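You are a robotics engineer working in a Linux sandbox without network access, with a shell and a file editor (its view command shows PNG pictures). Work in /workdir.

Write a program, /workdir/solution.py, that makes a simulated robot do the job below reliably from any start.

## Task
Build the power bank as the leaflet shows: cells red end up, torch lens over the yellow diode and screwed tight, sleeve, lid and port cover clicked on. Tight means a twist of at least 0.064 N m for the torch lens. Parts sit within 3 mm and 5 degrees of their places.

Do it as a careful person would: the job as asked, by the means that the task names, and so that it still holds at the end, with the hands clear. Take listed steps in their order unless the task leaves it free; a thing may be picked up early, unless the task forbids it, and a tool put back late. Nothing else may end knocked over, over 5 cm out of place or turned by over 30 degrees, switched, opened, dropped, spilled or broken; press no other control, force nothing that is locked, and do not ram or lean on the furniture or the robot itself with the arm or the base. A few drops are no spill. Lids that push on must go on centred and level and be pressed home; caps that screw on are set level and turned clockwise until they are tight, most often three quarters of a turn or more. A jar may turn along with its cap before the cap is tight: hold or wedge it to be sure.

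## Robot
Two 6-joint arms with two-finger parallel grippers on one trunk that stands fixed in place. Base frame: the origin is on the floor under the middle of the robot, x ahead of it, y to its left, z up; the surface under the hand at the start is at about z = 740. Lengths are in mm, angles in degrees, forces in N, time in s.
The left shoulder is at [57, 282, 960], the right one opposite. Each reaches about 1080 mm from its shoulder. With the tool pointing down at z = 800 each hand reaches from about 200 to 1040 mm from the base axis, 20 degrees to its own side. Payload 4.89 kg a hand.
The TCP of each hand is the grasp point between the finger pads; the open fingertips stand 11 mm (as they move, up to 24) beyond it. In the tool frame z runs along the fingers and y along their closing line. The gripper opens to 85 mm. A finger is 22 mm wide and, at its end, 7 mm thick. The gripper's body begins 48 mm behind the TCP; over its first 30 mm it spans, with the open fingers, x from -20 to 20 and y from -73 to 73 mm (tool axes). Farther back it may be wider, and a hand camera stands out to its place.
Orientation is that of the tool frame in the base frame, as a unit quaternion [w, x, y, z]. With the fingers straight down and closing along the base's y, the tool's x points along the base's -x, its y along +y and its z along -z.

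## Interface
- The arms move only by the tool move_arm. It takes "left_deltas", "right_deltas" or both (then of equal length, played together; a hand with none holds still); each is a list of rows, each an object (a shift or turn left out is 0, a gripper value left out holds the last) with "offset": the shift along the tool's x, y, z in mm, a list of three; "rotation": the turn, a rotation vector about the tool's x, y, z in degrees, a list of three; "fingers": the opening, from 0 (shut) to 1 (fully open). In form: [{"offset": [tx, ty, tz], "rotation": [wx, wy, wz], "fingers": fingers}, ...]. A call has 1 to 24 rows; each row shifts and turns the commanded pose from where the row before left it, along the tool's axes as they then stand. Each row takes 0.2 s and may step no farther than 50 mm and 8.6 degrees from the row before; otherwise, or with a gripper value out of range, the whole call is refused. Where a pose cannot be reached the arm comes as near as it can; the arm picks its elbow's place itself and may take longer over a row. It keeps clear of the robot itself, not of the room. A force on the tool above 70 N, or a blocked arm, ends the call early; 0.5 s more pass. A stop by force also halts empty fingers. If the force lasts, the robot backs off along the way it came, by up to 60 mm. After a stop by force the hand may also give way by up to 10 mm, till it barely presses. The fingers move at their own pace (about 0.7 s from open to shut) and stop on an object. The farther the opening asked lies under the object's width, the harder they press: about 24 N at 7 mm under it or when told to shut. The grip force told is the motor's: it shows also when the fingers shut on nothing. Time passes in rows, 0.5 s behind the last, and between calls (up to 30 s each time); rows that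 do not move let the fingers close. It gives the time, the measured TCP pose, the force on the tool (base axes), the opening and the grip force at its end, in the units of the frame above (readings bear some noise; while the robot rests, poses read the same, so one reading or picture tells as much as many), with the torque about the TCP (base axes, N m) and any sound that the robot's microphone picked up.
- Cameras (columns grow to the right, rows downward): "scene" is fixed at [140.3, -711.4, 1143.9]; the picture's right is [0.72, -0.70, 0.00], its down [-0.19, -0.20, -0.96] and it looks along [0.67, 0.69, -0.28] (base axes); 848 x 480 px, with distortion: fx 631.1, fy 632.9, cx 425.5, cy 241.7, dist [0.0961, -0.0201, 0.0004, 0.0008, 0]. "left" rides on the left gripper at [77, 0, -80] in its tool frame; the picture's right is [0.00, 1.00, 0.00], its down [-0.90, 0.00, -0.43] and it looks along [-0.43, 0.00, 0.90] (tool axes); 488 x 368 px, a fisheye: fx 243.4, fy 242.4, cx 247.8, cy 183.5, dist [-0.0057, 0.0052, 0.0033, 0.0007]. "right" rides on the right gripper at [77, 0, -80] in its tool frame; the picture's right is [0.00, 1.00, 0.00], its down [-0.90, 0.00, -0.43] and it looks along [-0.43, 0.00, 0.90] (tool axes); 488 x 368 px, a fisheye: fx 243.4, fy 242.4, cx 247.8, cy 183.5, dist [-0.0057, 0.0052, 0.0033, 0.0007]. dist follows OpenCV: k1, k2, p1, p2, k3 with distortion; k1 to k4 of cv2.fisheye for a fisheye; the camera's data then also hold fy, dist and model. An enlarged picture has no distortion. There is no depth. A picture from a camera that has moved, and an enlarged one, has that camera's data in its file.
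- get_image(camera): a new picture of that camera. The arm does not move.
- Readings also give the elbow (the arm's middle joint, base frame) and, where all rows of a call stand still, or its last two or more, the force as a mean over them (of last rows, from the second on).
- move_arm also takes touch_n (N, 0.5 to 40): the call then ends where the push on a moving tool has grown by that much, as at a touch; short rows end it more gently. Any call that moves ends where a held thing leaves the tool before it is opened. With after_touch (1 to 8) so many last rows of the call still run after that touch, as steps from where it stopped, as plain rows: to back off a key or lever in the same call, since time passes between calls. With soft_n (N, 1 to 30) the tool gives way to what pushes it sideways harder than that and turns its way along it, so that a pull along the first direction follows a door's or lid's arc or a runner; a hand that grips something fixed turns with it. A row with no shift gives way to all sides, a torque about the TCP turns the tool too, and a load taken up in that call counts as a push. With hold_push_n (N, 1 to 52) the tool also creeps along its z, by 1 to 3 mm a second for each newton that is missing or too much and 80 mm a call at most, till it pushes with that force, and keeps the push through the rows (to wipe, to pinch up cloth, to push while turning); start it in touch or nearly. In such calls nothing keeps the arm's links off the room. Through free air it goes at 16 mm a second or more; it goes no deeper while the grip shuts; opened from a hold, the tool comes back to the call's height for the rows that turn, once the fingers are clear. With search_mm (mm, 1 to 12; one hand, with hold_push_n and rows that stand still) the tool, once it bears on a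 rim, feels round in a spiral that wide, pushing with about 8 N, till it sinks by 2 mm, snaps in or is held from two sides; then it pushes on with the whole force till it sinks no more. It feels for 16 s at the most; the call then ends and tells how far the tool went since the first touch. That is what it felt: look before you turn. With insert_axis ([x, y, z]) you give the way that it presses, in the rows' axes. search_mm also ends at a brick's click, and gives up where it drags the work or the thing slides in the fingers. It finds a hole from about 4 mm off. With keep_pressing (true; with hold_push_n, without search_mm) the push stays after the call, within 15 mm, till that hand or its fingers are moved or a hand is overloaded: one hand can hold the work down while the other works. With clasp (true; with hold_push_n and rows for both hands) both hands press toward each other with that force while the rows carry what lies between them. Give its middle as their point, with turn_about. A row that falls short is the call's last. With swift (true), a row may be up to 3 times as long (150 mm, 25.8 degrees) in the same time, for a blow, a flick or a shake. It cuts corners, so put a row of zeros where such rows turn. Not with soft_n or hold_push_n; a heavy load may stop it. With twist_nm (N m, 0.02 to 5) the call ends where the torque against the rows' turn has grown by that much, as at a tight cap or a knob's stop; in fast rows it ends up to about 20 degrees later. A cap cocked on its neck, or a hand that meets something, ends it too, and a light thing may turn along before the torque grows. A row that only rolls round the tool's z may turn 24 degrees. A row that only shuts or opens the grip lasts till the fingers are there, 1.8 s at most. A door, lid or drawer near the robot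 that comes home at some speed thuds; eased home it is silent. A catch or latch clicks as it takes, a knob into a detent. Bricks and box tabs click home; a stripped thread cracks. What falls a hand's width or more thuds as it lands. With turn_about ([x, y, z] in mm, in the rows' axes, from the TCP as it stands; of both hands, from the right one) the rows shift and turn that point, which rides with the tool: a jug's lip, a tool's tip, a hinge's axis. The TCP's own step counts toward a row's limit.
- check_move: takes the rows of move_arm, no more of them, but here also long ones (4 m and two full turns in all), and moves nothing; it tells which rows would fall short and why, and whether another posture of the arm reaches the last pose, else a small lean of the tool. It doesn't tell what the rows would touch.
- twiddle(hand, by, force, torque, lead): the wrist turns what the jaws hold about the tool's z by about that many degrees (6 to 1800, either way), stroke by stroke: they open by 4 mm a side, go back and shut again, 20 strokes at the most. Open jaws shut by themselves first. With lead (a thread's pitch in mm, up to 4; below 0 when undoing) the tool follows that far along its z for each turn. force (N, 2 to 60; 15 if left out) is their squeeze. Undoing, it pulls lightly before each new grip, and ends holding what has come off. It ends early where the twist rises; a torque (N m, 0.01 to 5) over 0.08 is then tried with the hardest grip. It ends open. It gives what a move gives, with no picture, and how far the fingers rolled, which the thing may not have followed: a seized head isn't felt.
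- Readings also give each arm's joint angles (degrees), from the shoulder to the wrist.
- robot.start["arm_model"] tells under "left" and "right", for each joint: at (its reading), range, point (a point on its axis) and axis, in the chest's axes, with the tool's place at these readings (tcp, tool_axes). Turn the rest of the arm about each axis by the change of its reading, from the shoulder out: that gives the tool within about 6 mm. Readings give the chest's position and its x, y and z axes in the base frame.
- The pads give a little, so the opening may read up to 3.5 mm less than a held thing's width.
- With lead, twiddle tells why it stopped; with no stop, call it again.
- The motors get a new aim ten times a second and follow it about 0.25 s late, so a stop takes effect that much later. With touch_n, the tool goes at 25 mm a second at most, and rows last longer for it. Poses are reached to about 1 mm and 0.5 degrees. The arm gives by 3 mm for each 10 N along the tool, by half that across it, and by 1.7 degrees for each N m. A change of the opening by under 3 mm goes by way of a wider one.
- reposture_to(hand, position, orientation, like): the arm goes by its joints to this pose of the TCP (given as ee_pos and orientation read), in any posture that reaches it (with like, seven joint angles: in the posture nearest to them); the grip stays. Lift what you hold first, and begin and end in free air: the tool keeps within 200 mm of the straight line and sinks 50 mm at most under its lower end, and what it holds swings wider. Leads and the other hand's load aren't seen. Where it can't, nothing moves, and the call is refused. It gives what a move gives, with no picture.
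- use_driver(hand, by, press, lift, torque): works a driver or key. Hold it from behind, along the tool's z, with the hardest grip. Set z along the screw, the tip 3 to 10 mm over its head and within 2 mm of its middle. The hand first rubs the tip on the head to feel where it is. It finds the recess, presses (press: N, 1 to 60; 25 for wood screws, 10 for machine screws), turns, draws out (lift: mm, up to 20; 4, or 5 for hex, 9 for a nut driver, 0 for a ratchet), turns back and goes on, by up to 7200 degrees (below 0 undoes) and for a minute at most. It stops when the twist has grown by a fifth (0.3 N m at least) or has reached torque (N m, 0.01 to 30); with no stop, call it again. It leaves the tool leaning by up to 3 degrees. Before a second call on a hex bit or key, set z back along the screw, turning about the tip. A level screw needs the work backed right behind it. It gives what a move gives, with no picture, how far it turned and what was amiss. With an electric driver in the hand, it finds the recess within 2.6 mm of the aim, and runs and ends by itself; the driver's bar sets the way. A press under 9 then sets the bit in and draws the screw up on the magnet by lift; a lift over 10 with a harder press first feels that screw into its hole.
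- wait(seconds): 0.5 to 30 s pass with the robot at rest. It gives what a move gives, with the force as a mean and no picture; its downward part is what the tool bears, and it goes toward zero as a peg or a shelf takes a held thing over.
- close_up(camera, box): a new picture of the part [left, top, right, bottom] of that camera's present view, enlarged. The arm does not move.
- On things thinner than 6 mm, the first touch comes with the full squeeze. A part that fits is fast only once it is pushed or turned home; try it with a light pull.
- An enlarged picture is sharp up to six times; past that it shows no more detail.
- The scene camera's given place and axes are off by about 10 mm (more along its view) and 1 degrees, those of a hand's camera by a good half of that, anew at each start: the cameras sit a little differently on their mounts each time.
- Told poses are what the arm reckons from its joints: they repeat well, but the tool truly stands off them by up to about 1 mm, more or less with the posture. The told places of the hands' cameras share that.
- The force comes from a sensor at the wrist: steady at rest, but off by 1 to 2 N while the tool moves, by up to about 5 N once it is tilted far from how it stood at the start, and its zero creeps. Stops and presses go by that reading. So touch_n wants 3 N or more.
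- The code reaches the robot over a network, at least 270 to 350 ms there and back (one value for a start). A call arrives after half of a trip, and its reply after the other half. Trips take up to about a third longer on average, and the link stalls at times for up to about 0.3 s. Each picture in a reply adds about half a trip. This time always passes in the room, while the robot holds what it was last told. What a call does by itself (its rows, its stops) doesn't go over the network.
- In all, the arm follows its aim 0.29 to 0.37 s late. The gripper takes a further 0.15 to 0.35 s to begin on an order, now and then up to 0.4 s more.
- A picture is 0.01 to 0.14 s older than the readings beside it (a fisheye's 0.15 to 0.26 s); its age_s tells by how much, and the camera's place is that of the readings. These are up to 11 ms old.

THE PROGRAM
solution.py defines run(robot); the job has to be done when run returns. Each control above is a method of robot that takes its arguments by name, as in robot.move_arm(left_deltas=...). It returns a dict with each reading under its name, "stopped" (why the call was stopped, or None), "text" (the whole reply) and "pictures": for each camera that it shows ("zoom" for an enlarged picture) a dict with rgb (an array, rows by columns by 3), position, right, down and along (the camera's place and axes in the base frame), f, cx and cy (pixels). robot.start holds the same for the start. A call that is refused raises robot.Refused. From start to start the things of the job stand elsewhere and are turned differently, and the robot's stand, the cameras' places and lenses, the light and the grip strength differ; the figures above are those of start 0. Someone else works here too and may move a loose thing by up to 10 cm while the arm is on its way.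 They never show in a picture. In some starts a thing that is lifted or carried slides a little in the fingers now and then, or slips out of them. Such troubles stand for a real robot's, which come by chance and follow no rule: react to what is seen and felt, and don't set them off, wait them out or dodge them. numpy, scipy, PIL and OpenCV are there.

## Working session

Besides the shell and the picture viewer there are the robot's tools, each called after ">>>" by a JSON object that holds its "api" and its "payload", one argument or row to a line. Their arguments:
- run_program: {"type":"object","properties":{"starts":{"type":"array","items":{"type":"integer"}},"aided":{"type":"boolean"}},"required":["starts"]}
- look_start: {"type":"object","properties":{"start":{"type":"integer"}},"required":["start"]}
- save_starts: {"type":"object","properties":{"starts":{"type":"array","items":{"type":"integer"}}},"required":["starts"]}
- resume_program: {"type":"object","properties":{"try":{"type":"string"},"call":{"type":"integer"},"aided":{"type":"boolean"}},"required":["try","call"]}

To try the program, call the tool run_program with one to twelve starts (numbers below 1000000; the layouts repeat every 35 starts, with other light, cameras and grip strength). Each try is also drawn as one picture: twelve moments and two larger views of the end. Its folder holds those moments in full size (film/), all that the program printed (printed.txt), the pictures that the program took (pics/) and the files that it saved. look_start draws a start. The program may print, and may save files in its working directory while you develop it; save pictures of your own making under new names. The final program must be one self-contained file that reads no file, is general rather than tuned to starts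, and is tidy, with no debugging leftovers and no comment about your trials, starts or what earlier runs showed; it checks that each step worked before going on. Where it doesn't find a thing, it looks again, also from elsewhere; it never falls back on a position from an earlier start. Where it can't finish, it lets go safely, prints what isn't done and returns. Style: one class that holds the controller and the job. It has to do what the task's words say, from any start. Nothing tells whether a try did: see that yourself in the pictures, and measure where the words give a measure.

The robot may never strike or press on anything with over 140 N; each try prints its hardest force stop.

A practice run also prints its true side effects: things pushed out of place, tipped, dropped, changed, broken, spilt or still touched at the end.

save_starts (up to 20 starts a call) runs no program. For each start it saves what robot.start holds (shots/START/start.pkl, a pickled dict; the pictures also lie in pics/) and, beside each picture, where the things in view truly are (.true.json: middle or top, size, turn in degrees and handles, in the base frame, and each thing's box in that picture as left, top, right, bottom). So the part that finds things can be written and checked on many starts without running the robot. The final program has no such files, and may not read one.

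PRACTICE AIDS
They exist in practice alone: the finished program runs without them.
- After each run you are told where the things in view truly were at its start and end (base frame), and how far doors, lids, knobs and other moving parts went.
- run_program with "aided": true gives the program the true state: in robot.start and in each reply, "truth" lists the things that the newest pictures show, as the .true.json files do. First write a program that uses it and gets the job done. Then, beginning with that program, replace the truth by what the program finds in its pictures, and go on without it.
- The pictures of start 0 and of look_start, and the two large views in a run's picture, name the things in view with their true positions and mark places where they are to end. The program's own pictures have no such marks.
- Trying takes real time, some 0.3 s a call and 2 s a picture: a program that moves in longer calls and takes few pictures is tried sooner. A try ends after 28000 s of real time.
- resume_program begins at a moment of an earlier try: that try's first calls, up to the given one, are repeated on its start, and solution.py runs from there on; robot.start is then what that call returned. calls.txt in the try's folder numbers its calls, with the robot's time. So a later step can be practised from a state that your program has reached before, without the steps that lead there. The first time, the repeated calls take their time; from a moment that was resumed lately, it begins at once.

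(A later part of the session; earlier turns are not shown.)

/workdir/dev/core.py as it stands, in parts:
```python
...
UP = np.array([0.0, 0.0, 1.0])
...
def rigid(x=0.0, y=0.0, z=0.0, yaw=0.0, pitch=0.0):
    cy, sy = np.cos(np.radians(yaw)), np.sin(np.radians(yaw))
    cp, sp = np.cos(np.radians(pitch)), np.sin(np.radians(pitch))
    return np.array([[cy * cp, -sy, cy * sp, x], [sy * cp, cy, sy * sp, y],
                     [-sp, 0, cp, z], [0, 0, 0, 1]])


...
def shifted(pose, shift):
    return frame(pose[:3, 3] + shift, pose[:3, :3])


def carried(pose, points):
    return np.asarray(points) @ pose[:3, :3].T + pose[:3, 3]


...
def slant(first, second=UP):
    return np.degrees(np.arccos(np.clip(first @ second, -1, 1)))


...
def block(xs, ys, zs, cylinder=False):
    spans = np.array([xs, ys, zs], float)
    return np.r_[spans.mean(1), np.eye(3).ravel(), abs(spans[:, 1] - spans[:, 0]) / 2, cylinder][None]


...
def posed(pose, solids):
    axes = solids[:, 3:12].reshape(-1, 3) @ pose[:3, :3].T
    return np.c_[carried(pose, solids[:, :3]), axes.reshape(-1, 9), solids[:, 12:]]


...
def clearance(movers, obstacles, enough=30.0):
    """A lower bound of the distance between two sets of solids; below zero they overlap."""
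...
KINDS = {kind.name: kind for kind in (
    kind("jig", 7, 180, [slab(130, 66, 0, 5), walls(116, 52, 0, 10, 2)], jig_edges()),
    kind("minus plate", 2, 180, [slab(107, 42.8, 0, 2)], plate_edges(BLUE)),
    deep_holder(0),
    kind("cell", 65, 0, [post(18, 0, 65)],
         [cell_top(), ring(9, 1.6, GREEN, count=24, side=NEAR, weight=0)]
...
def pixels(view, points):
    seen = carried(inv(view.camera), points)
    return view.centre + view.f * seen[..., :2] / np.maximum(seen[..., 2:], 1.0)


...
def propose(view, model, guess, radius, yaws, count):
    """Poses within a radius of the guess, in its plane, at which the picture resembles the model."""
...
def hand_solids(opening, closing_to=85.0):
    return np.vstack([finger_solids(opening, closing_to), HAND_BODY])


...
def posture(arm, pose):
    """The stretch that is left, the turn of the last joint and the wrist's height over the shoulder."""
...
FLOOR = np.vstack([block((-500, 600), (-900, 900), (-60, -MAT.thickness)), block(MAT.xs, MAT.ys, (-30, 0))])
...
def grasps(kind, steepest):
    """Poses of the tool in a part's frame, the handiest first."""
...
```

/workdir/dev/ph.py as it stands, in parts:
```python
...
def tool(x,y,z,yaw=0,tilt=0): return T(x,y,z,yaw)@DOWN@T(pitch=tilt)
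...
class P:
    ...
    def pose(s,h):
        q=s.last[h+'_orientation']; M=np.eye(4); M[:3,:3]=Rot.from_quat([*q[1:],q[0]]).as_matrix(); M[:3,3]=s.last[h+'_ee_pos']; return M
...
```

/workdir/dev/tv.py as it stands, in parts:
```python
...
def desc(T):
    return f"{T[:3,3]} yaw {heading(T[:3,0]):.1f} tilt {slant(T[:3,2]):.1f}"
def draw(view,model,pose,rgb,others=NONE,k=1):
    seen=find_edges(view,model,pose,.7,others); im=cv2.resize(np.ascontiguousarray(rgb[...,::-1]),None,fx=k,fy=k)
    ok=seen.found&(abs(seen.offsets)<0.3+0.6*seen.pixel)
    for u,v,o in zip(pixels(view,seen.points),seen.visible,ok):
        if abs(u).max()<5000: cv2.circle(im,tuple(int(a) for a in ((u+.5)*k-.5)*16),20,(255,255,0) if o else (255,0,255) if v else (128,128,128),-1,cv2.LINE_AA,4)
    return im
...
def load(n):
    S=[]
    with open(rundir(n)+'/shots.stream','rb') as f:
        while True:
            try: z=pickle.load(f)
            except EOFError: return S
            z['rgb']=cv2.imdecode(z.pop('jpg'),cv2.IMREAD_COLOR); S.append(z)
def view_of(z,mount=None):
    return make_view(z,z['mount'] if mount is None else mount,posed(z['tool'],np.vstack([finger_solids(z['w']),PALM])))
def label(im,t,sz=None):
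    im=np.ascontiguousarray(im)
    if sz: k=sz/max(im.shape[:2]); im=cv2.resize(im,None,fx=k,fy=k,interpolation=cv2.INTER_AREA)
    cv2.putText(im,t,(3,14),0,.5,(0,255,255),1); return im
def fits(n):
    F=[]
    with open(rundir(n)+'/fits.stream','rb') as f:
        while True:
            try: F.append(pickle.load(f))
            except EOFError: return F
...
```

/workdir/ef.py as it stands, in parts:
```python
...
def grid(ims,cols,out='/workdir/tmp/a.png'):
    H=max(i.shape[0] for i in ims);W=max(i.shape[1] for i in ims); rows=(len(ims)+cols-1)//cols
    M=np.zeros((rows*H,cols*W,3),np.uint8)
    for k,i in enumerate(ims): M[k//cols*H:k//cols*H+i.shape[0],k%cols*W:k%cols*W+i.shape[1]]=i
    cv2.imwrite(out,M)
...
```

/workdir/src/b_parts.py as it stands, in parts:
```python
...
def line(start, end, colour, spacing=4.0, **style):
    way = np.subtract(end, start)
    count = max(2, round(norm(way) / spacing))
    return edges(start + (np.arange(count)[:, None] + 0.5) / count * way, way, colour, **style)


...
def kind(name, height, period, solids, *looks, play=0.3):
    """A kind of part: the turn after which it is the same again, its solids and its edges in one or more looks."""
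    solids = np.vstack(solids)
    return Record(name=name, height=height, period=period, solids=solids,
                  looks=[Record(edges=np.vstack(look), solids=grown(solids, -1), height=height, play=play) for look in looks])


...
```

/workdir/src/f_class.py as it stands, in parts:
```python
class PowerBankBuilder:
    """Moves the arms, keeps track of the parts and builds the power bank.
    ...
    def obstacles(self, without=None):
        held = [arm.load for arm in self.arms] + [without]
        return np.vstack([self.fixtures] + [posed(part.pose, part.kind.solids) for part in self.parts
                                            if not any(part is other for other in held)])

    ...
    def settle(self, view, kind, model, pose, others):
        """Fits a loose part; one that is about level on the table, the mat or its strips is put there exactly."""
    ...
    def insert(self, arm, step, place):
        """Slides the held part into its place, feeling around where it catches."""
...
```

View /workdir/tmp/b.png

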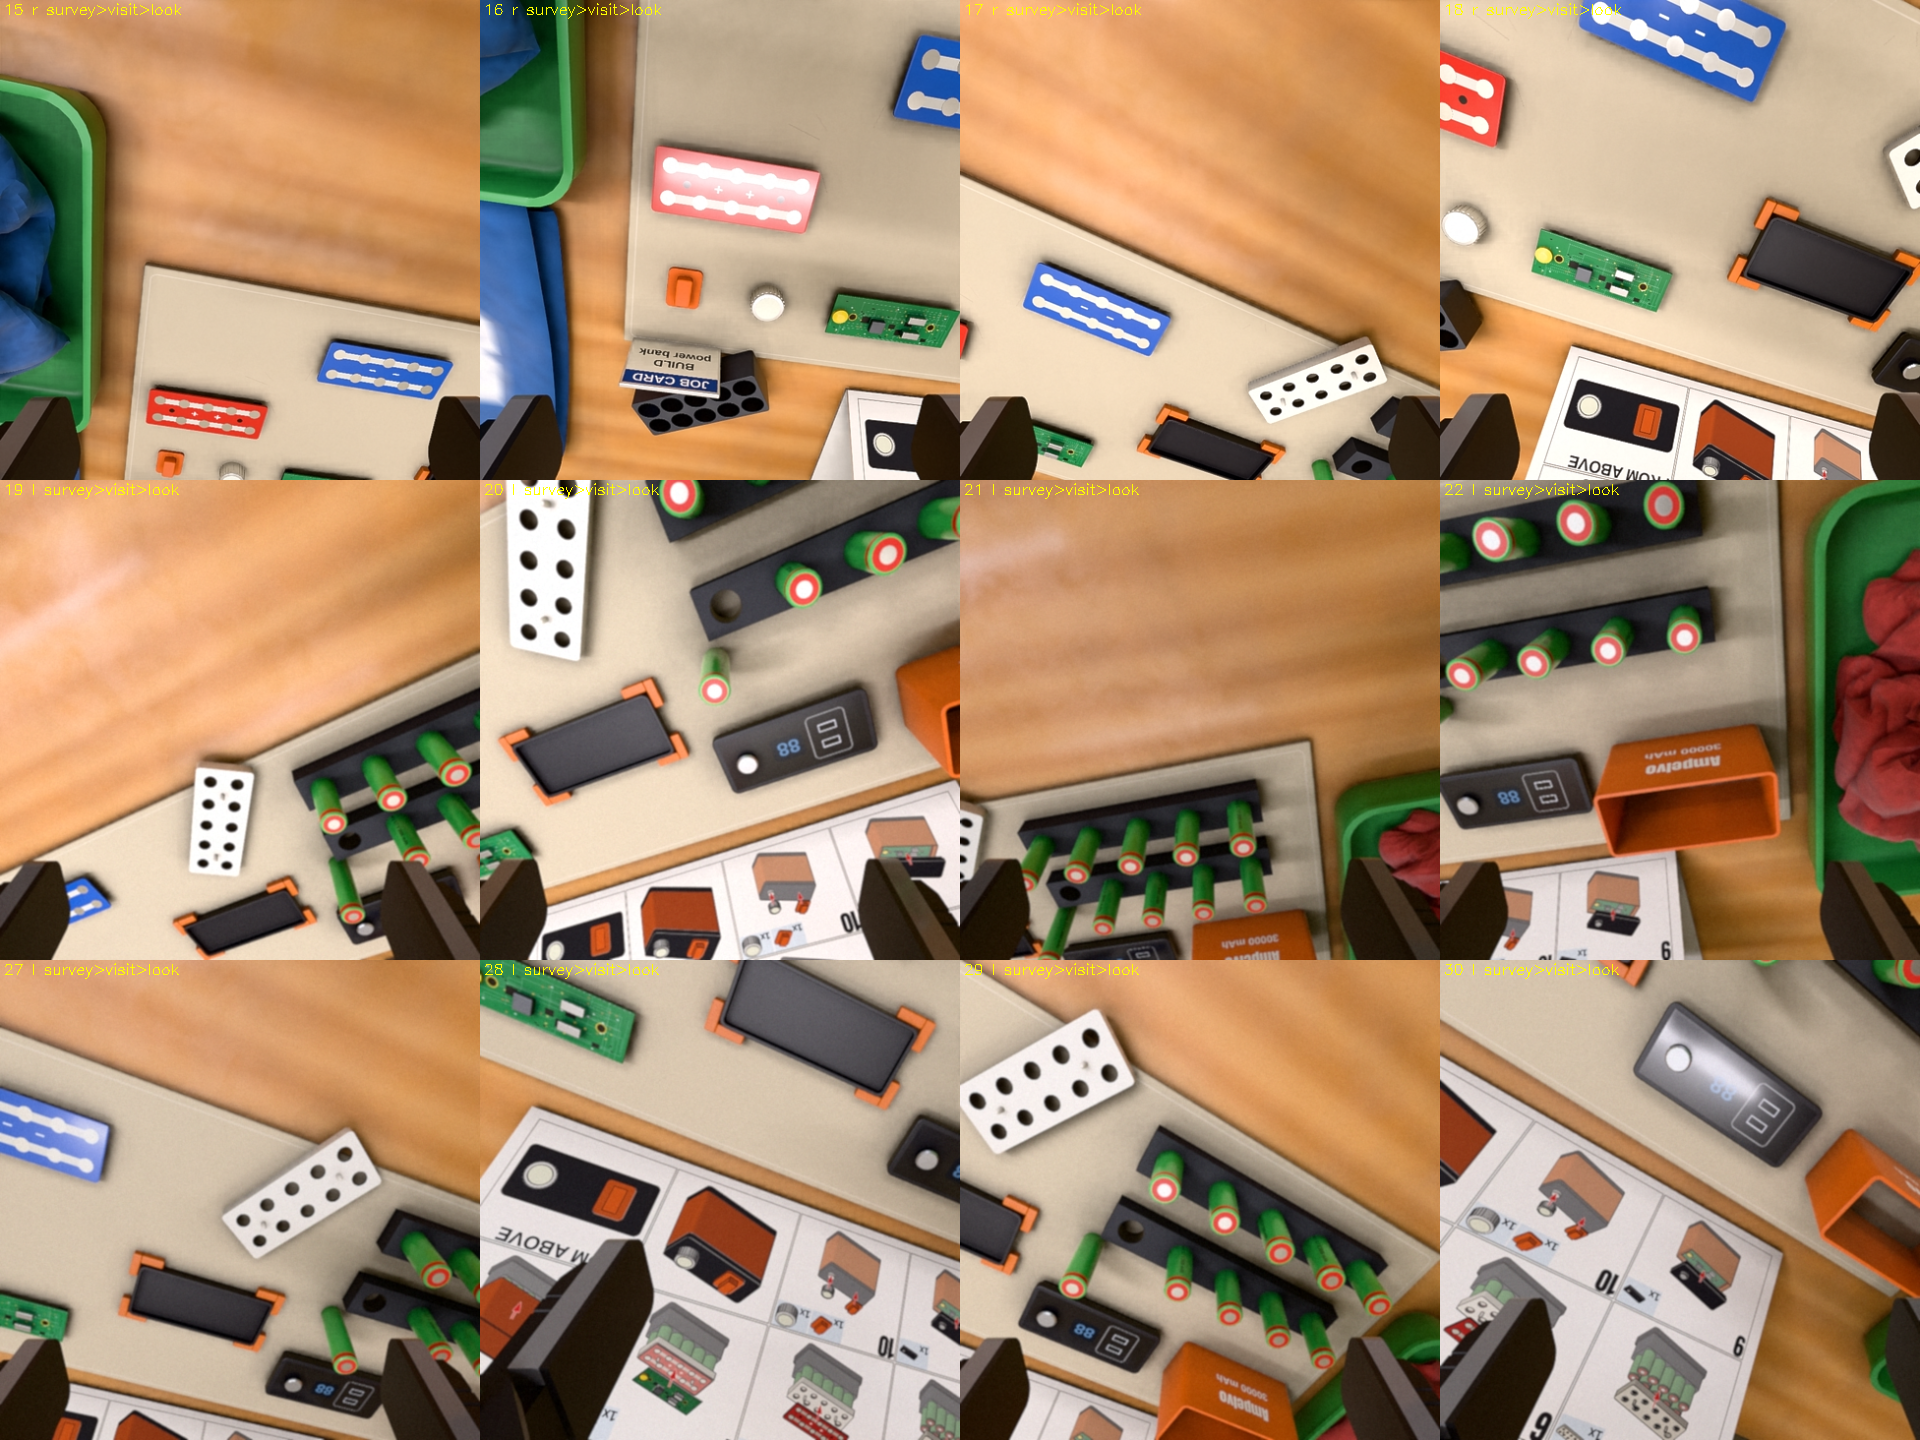

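View /workdir/tmp/a.png

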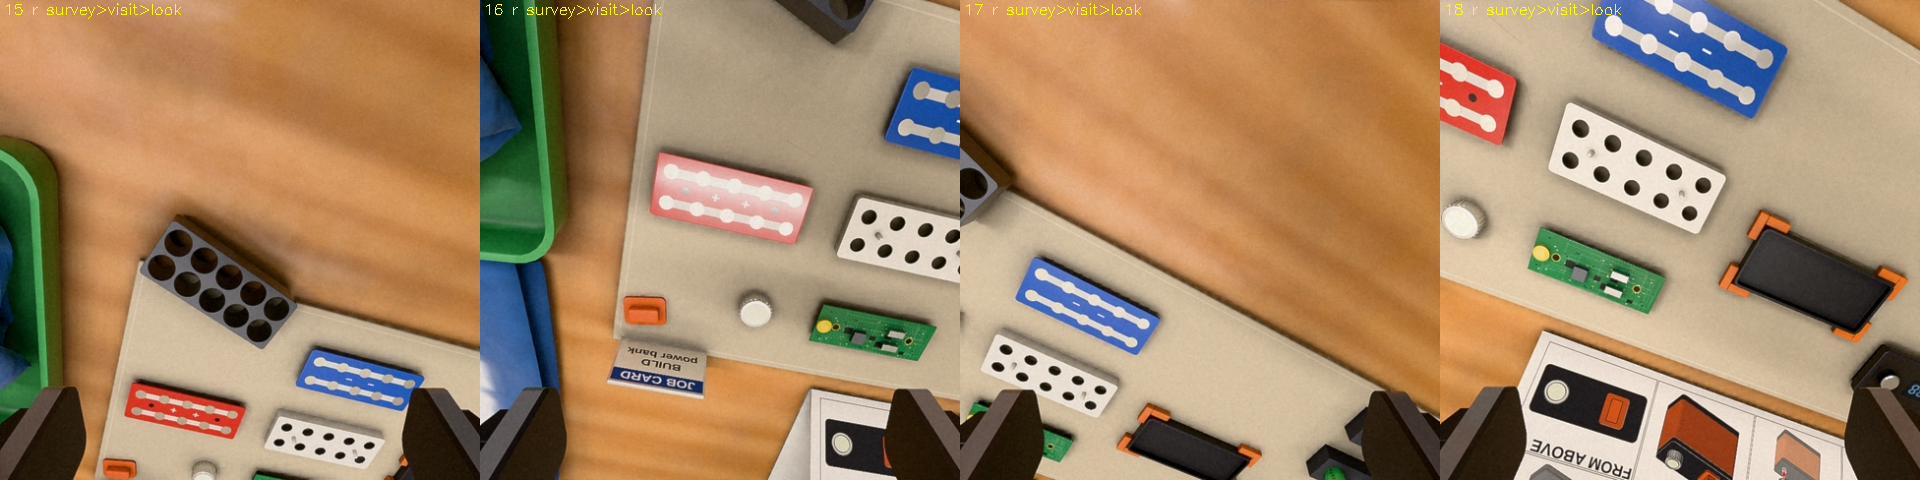

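```bash
cd /workdir; cat > tmp/t9.py <<'EOF'
import sys; sys.path.insert(0,'/workdir/dev')
from tv import *
S=load('28/22'); ims=[]; k=KINDS['lid']
B=PowerBankBuilder.__new__(PowerBankBuilder); B.bench=rigid(865,5,748)
for op,n,name,guess,sp,others,a,r in fits('28/22'):
    if name=='lid' and n in (20,22,28,29,30,26,18):
        v=view_of(S[n]); m=k.looks[0]
        P=propose(v,m,guess,160,np.arange(0,360,4),3)
        print(n,[desc(p) for p in r])
        for p in P:
            f=B.settle(v,k,m,p,others); print('    ',desc(p),'->',desc(f.pose),round(f.score,2),round(f.visible,2))
        f=B.settle(v,k,m,rigid(915,150,748,-90),others); print('  true->',desc(f.pose),round(f.score,2),round(f.visible,2))
        ims.append(label(draw(v,m,f.pose,S[n]['rgb'],others),f'{n}',640))
grid(ims,3)
EOF
python tmp/t9.py
```

```text
18 []
     [ 917.13 -154.68  748.  ] yaw -88.0 tilt 0.0 -> [ 919.5  -155.37  741.83] yaw -88.7 tilt 2.1 0.35 1.0
     [870.87   0.7  748.  ] yaw -88.0 tilt 0.0 -> [875.26  -4.23 742.1 ] yaw -88.7 tilt 4.6 0.08 1.0
     [ 765.93 -150.54  748.  ] yaw 88.0 tilt 0.0 -> [ 763.62 -150.69  749.37] yaw 88.7 tilt 10.1 0.35 0.62
  true-> [918.2  149.47 747.96] yaw -92.5 tilt 0.0 0.14 0.05
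20 []
     [914.91 148.72 748.  ] yaw -92.0 tilt 0.0 -> [914.42 149.41 748.83] yaw -89.7 tilt 0.0 0.74 1.0
     [870.87   8.   748.  ] yaw -92.0 tilt 0.0 -> [873.21   6.19 747.96] yaw -90.9 tilt 0.0 0.19 1.0
     [912.79 201.22 748.  ] yaw 96.0 tilt 0.0 -> [914.57 201.44 748.26] yaw 90.1 tilt 0.0 0.51 0.83
  true-> [914.43 149.41 748.85] yaw -89.7 tilt 0.0 0.74 1.0
22 []
     [914.91 149.72 748.  ] yaw -92.0 tilt 0.0 -> [911.88 151.8  753.08] yaw -89.5 tilt 0.9 0.7 0.98
     [736.36 267.25 748.  ] yaw 84.0 tilt 0.0 -> [732.44 268.73 766.81] yaw 85.4 tilt 18.1 0.2 0.88
     [738.48 235.75 748.  ] yaw -88.0 tilt 0.0 -> [736.54 235.91 748.08] yaw -92.0 tilt 0.0 0.31 0.3
  true-> [911.28 152.26 754.01] yaw -89.2 tilt 1.5 0.74 0.98
26 ['[ 925.83 -154.15  735.97] yaw -90.0 tilt 0.5']
     [1027.99 -289.74  748.  ] yaw -60.0 tilt 0.0 -> [1029.24 -289.85  742.84] yaw -59.3 tilt 9.4 0.33 0.22
     [ 922.93 -159.58  748.  ] yaw -92.0 tilt 0.0 -> [ 925.83 -154.15  735.97] yaw -90.0 tilt 0.5 0.8 0.48
     [1063.65 -188.92  748.  ] yaw -180.0 tilt 0.0 -> [1067.16 -186.05  740.26] yaw -179.2 tilt 0.0 0.23 0.9
  true-> [915.41 150.03 748.  ] yaw -90.0 tilt 0.0 0.24 0.1
28 []
     [868.27   4.1  748.  ] yaw 88.0 tilt 0.0 -> [870.04   3.67 747.33] yaw 89.8 tilt 0.0 0.28 1.0
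     [1057.31 -102.92  748.  ] yaw -88.0 tilt 0.0 -> [1055.76 -103.81  745.1 ] yaw -88.8 tilt 0.6 0.08 0.08
     [ 920.83 -151.28  748.  ] yaw 96.0 tilt 0.0 -> [ 921.06 -152.86  747.88] yaw 98.0 tilt 0.0 0.37 0.71
  true-> [911.71 144.9  753.61] yaw -91.7 tilt 4.6 0.48 0.2
29 []
     [917.51 148.92 748.  ] yaw -84.0 tilt 0.0 -> [915.57 149.04 747.98] yaw -89.7 tilt 0.0 0.7 1.0
     [886.   178.31 748.  ] yaw -180.0 tilt 0.0 -> [877.26 177.21 757.79] yaw -176.5 tilt 5.7 0.37 0.99
     [736.95  52.25 748.  ] yaw -32.0 tilt 0.0 -> [733.23  52.05 753.43] yaw -34.7 tilt 1.1 0.36 1.0
  true-> [915.49 149.06 748.05] yaw -89.7 tilt 0.0 0.7 1.0
30 []
     [918.61 148.92 748.  ] yaw -84.0 tilt 0.0 -> [912.82 145.5  761.78] yaw -87.5 tilt 7.7 0.59 1.0
     [920.7  176.22 748.  ] yaw -84.0 tilt 0.0 -> [926.26 177.95 740.75] yaw -88.5 tilt 5.7 0.28 0.92
     [918.59 203.52 748.  ] yaw -92.0 tilt 0.0 -> [923.4  213.88 728.58] yaw -90.8 tilt 5.1 0.21 0.41
  true-> [914.97 148.78 748.76] yaw -89.8 tilt 0.0 0.96 1.0
```

View /workdir/tmp/a.png

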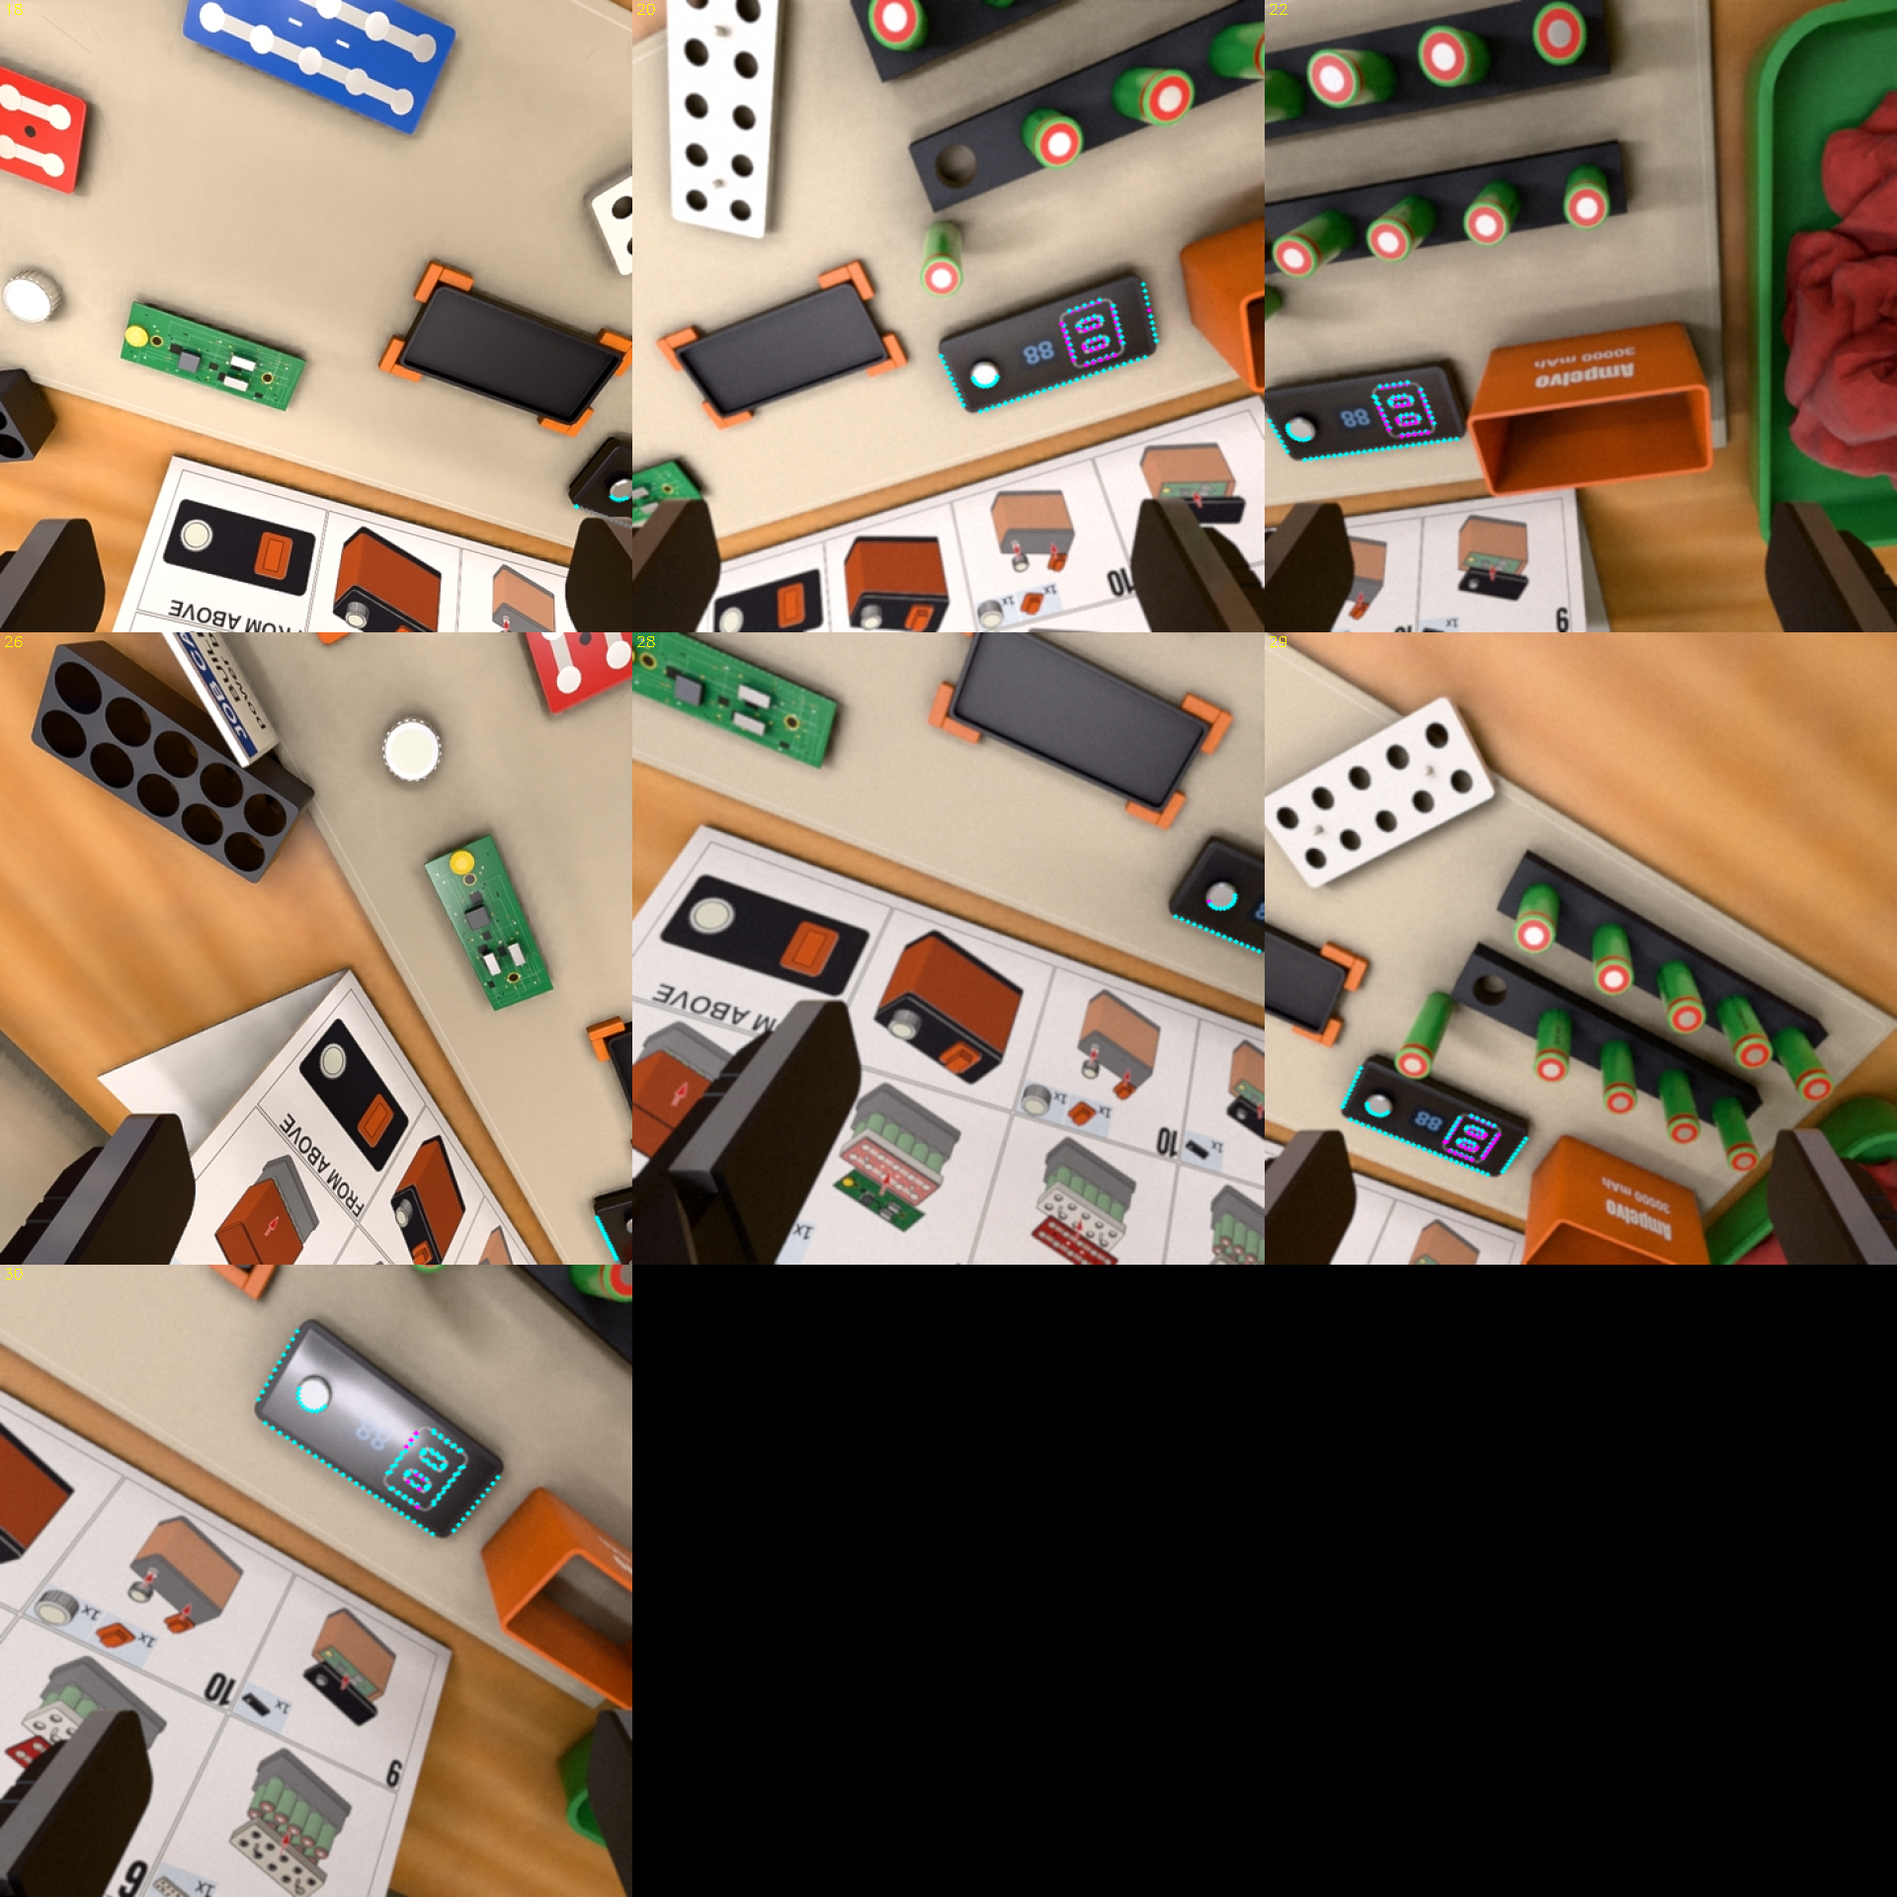

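```bash
cd /workdir; cat > tmp/t10.py <<'EOF'
import sys; sys.path.insert(0,'/workdir/dev')
from tv import *
import wrap
b=PowerBankBuilder.__new__(PowerBankBuilder); vars(b).update(pickle.load(open('runs/028_start10/states/249.pkl','rb')))
lid=[p for p in b.parts if p.kind.name=='lid'][0]
for arm in b.arms:
  for g in grasps(KINDS['lid'],48):
    if g.opening==60:
        t=lid.pose@g.tool; j=posture(arm,t); s=posture(arm,shifted(t,20*UP)).slack
        if s>-12: print(arm.name,g.tool[:3,3],round(slant(-t[:3,2])),t[:3,2],round(j.slack),round(s),round(j.roll),round(j.height),clearance(posed(t,hand_solids(60,52)),b.obstacles(lid)).round(1))
EOF
python tmp/t10.py
```

```text
right [15.3  -0.   28.45] 48 [-0.    0.74 -0.67] -8 -7 82 -32 -14.6
right [15.3   0.   28.45] 48 [-0.    0.74 -0.67] -8 -7 -98 -32 -14.6
right [28.23 -0.   29.34] 40 [-0.    0.64 -0.77] -10 -10 82 -6 -12.1
right [28.23  0.   29.34] 40 [-0.    0.64 -0.77] -10 -10 -98 -6 -12.1
right [ 0.3  -0.   28.45] 48 [-0.    0.74 -0.67] -12 -11 80 -34 -14.6
right [30.3  -0.   28.45] 48 [-0.    0.74 -0.67] -4 -4 83 -30 -23.4
right [ 0.3   0.   28.45] 48 [-0.    0.74 -0.67] -12 -11 -100 -34 -14.6
right [30.3   0.   28.45] 48 [-0.    0.74 -0.67] -4 -4 -97 -30 -23.4
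right [43.23 -0.   29.34] 40 [-0.    0.64 -0.77] -6 -6 83 -5 -21.6
right [43.23  0.   29.34] 40 [-0.    0.64 -0.77] -6 -6 -97 -5 -21.6
right [45.3  -0.   28.45] 48 [-0.    0.74 -0.67] -1 0 85 -28 -33.0
right [45.3   0.   28.45] 48 [-0.    0.74 -0.67] -1 0 -95 -28 -33.0
left [-13.23   0.    29.34] 40 [ 0.   -0.64 -0.77] -12 -12 -80 -8 6.8
left [-13.23   0.    29.34] 40 [ 0.   -0.64 -0.77] -12 -12 100 -8 6.8
left [-15.3    0.    28.45] 48 [ 0.   -0.74 -0.67] -6 -5 -81 -33 3.2
left [-15.3    0.    28.45] 48 [ 0.   -0.74 -0.67] -6 -5 99 -33 6.8
left [-28.23   0.    29.34] 40 [ 0.   -0.64 -0.77] -8 -8 -81 -6 6.8
left [-28.23   0.    29.34] 40 [ 0.   -0.64 -0.77] -8 -8 99 -6 6.8
left [-30.3    0.    28.45] 48 [ 0.   -0.74 -0.67] -2 -1 -83 -31 3.2
left [-0.3   0.   28.45] 48 [ 0.   -0.74 -0.67] -10 -9 -80 -34 3.2
left [-30.3    0.    28.45] 48 [ 0.   -0.74 -0.67] -2 -1 97 -31 6.8
left [-0.3   0.   28.45] 48 [ 0.   -0.74 -0.67] -10 -9 100 -34 6.8
left [-43.23   0.    29.34] 40 [ 0.   -0.64 -0.77] -4 -4 -83 -5 6.8
left [-43.23   0.    29.34] 40 [ 0.   -0.64 -0.77] -4 -4 97 -5 6.8
left [-45.3    0.    28.45] 48 [ 0.   -0.74 -0.67] 2 2 -84 -29 3.2
left [-45.3    0.    28.45] 48 [ 0.   -0.74 -0.67] 2 2 96 -29 6.8
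```

```bash
cd /workdir; cat > tmp/t11.py <<'EOF'
import sys; sys.path.insert(0,'/workdir/dev')
from tv import *
ims=[]
def wire(im,v,sol,col):
    for s in sol:
        A=s[3:12].reshape(3,3); C=np.array([s[:3]+(np.array(c)*s[12:15])@A for c in itertools.product((-1,1),repeat=3)]); P=pixels(v,C)
        for i in range(8):
            for j in range(i):
                if bin(i^j).count('1')==1: cv2.line(im,tuple(int(a) for a in P[i]),tuple(int(a) for a in P[j]),col,1,cv2.LINE_AA)
card=posed(rigid(114,-320,-2,pitch=14),block((-1.5,3),(-38,38),(0,62)))
for run,bench,idx in (('28/22',rigid(865,5,748),(16,24,26)),('28/7',rigid(865,55,748),(16,79)),('27',rigid(865,-45,748),(34,))):
    S=load(run)
    for n in idx:
        v=view_of(S[n]); im=np.ascontiguousarray(S[n]['rgb'][...,::-1]); wire(im,v,posed(bench,card),(255,0,255)); wire(im,v,posed(bench,FLOOR[1:]),(0,255,255))
        c=pixels(v,carried(bench,[120,-320,25])).astype(int); h=im.shape[0]//4
        ims.append(label(cv2.getRectSubPix(im,(2*h,2*h),(float(c[0]),float(c[1]))),f'{run} {n}',500))
grid(ims,3)
EOF
python tmp/t11.py
```

```text
(no output)
```

View /workdir/tmp/a.png

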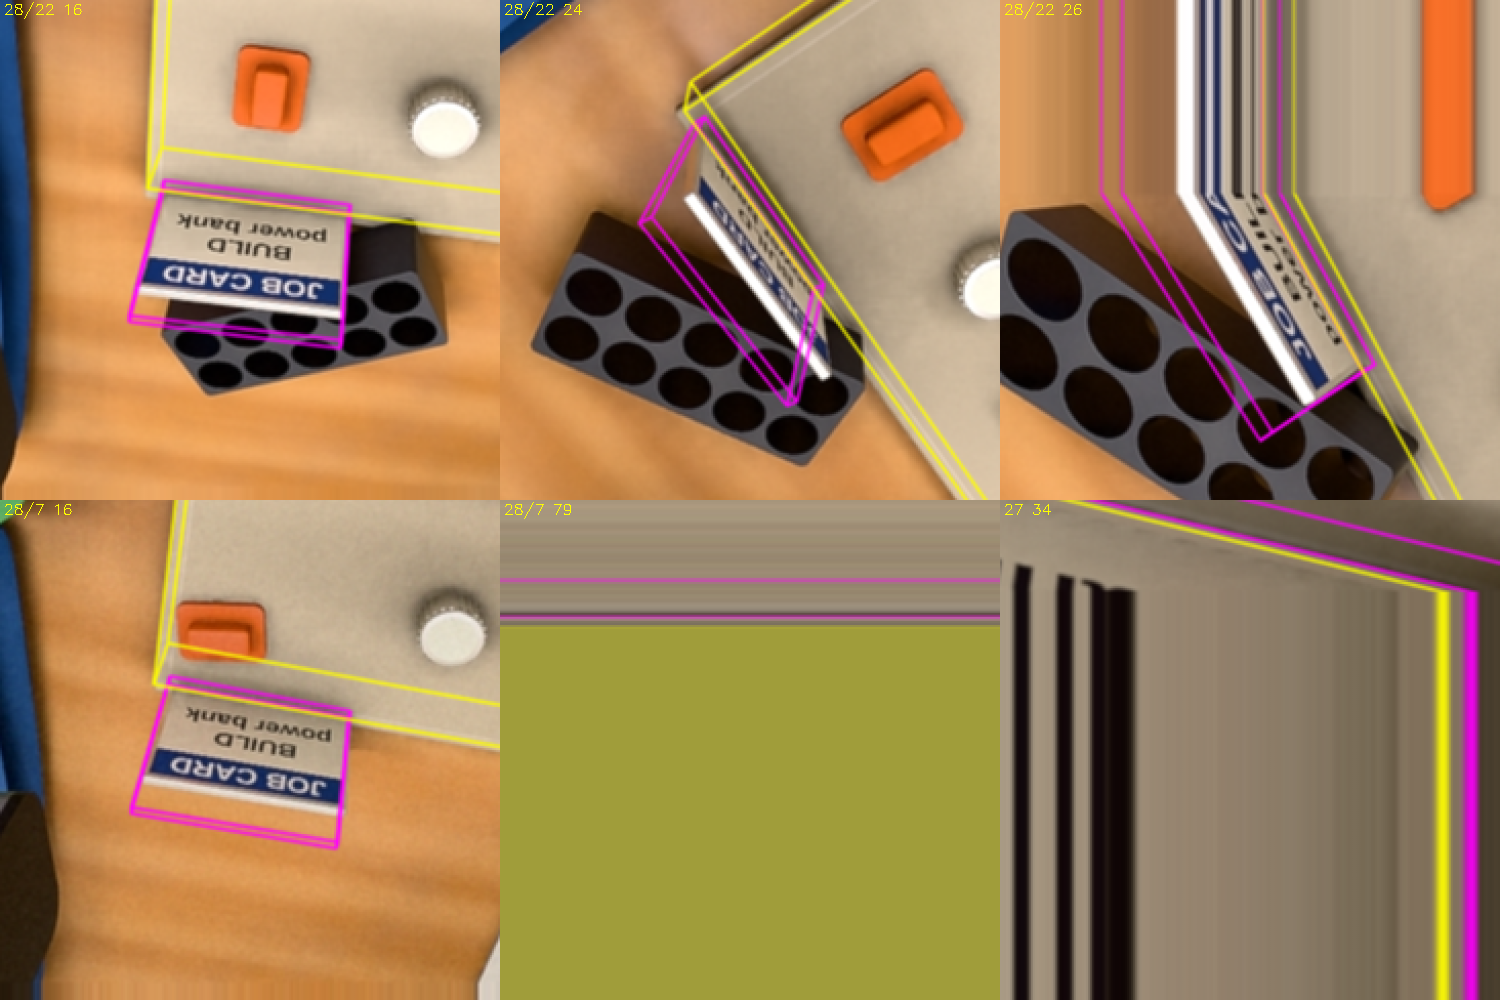

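```bash
cd /workdir; sed -i 's/^card=.*/card=block((115.5,118.5),(-357,-283),(0,56))/; s/(16,79)/(16,)/; s/,(.27.,rigid(865,-45,748),(34,))/,("28\/10",rigid(915,-145,748),(16,)),("28\/1",rigid(865,-45,748),(16,))/' tmp/t11.py; python tmp/t11.py
```

```text
(no output)
```

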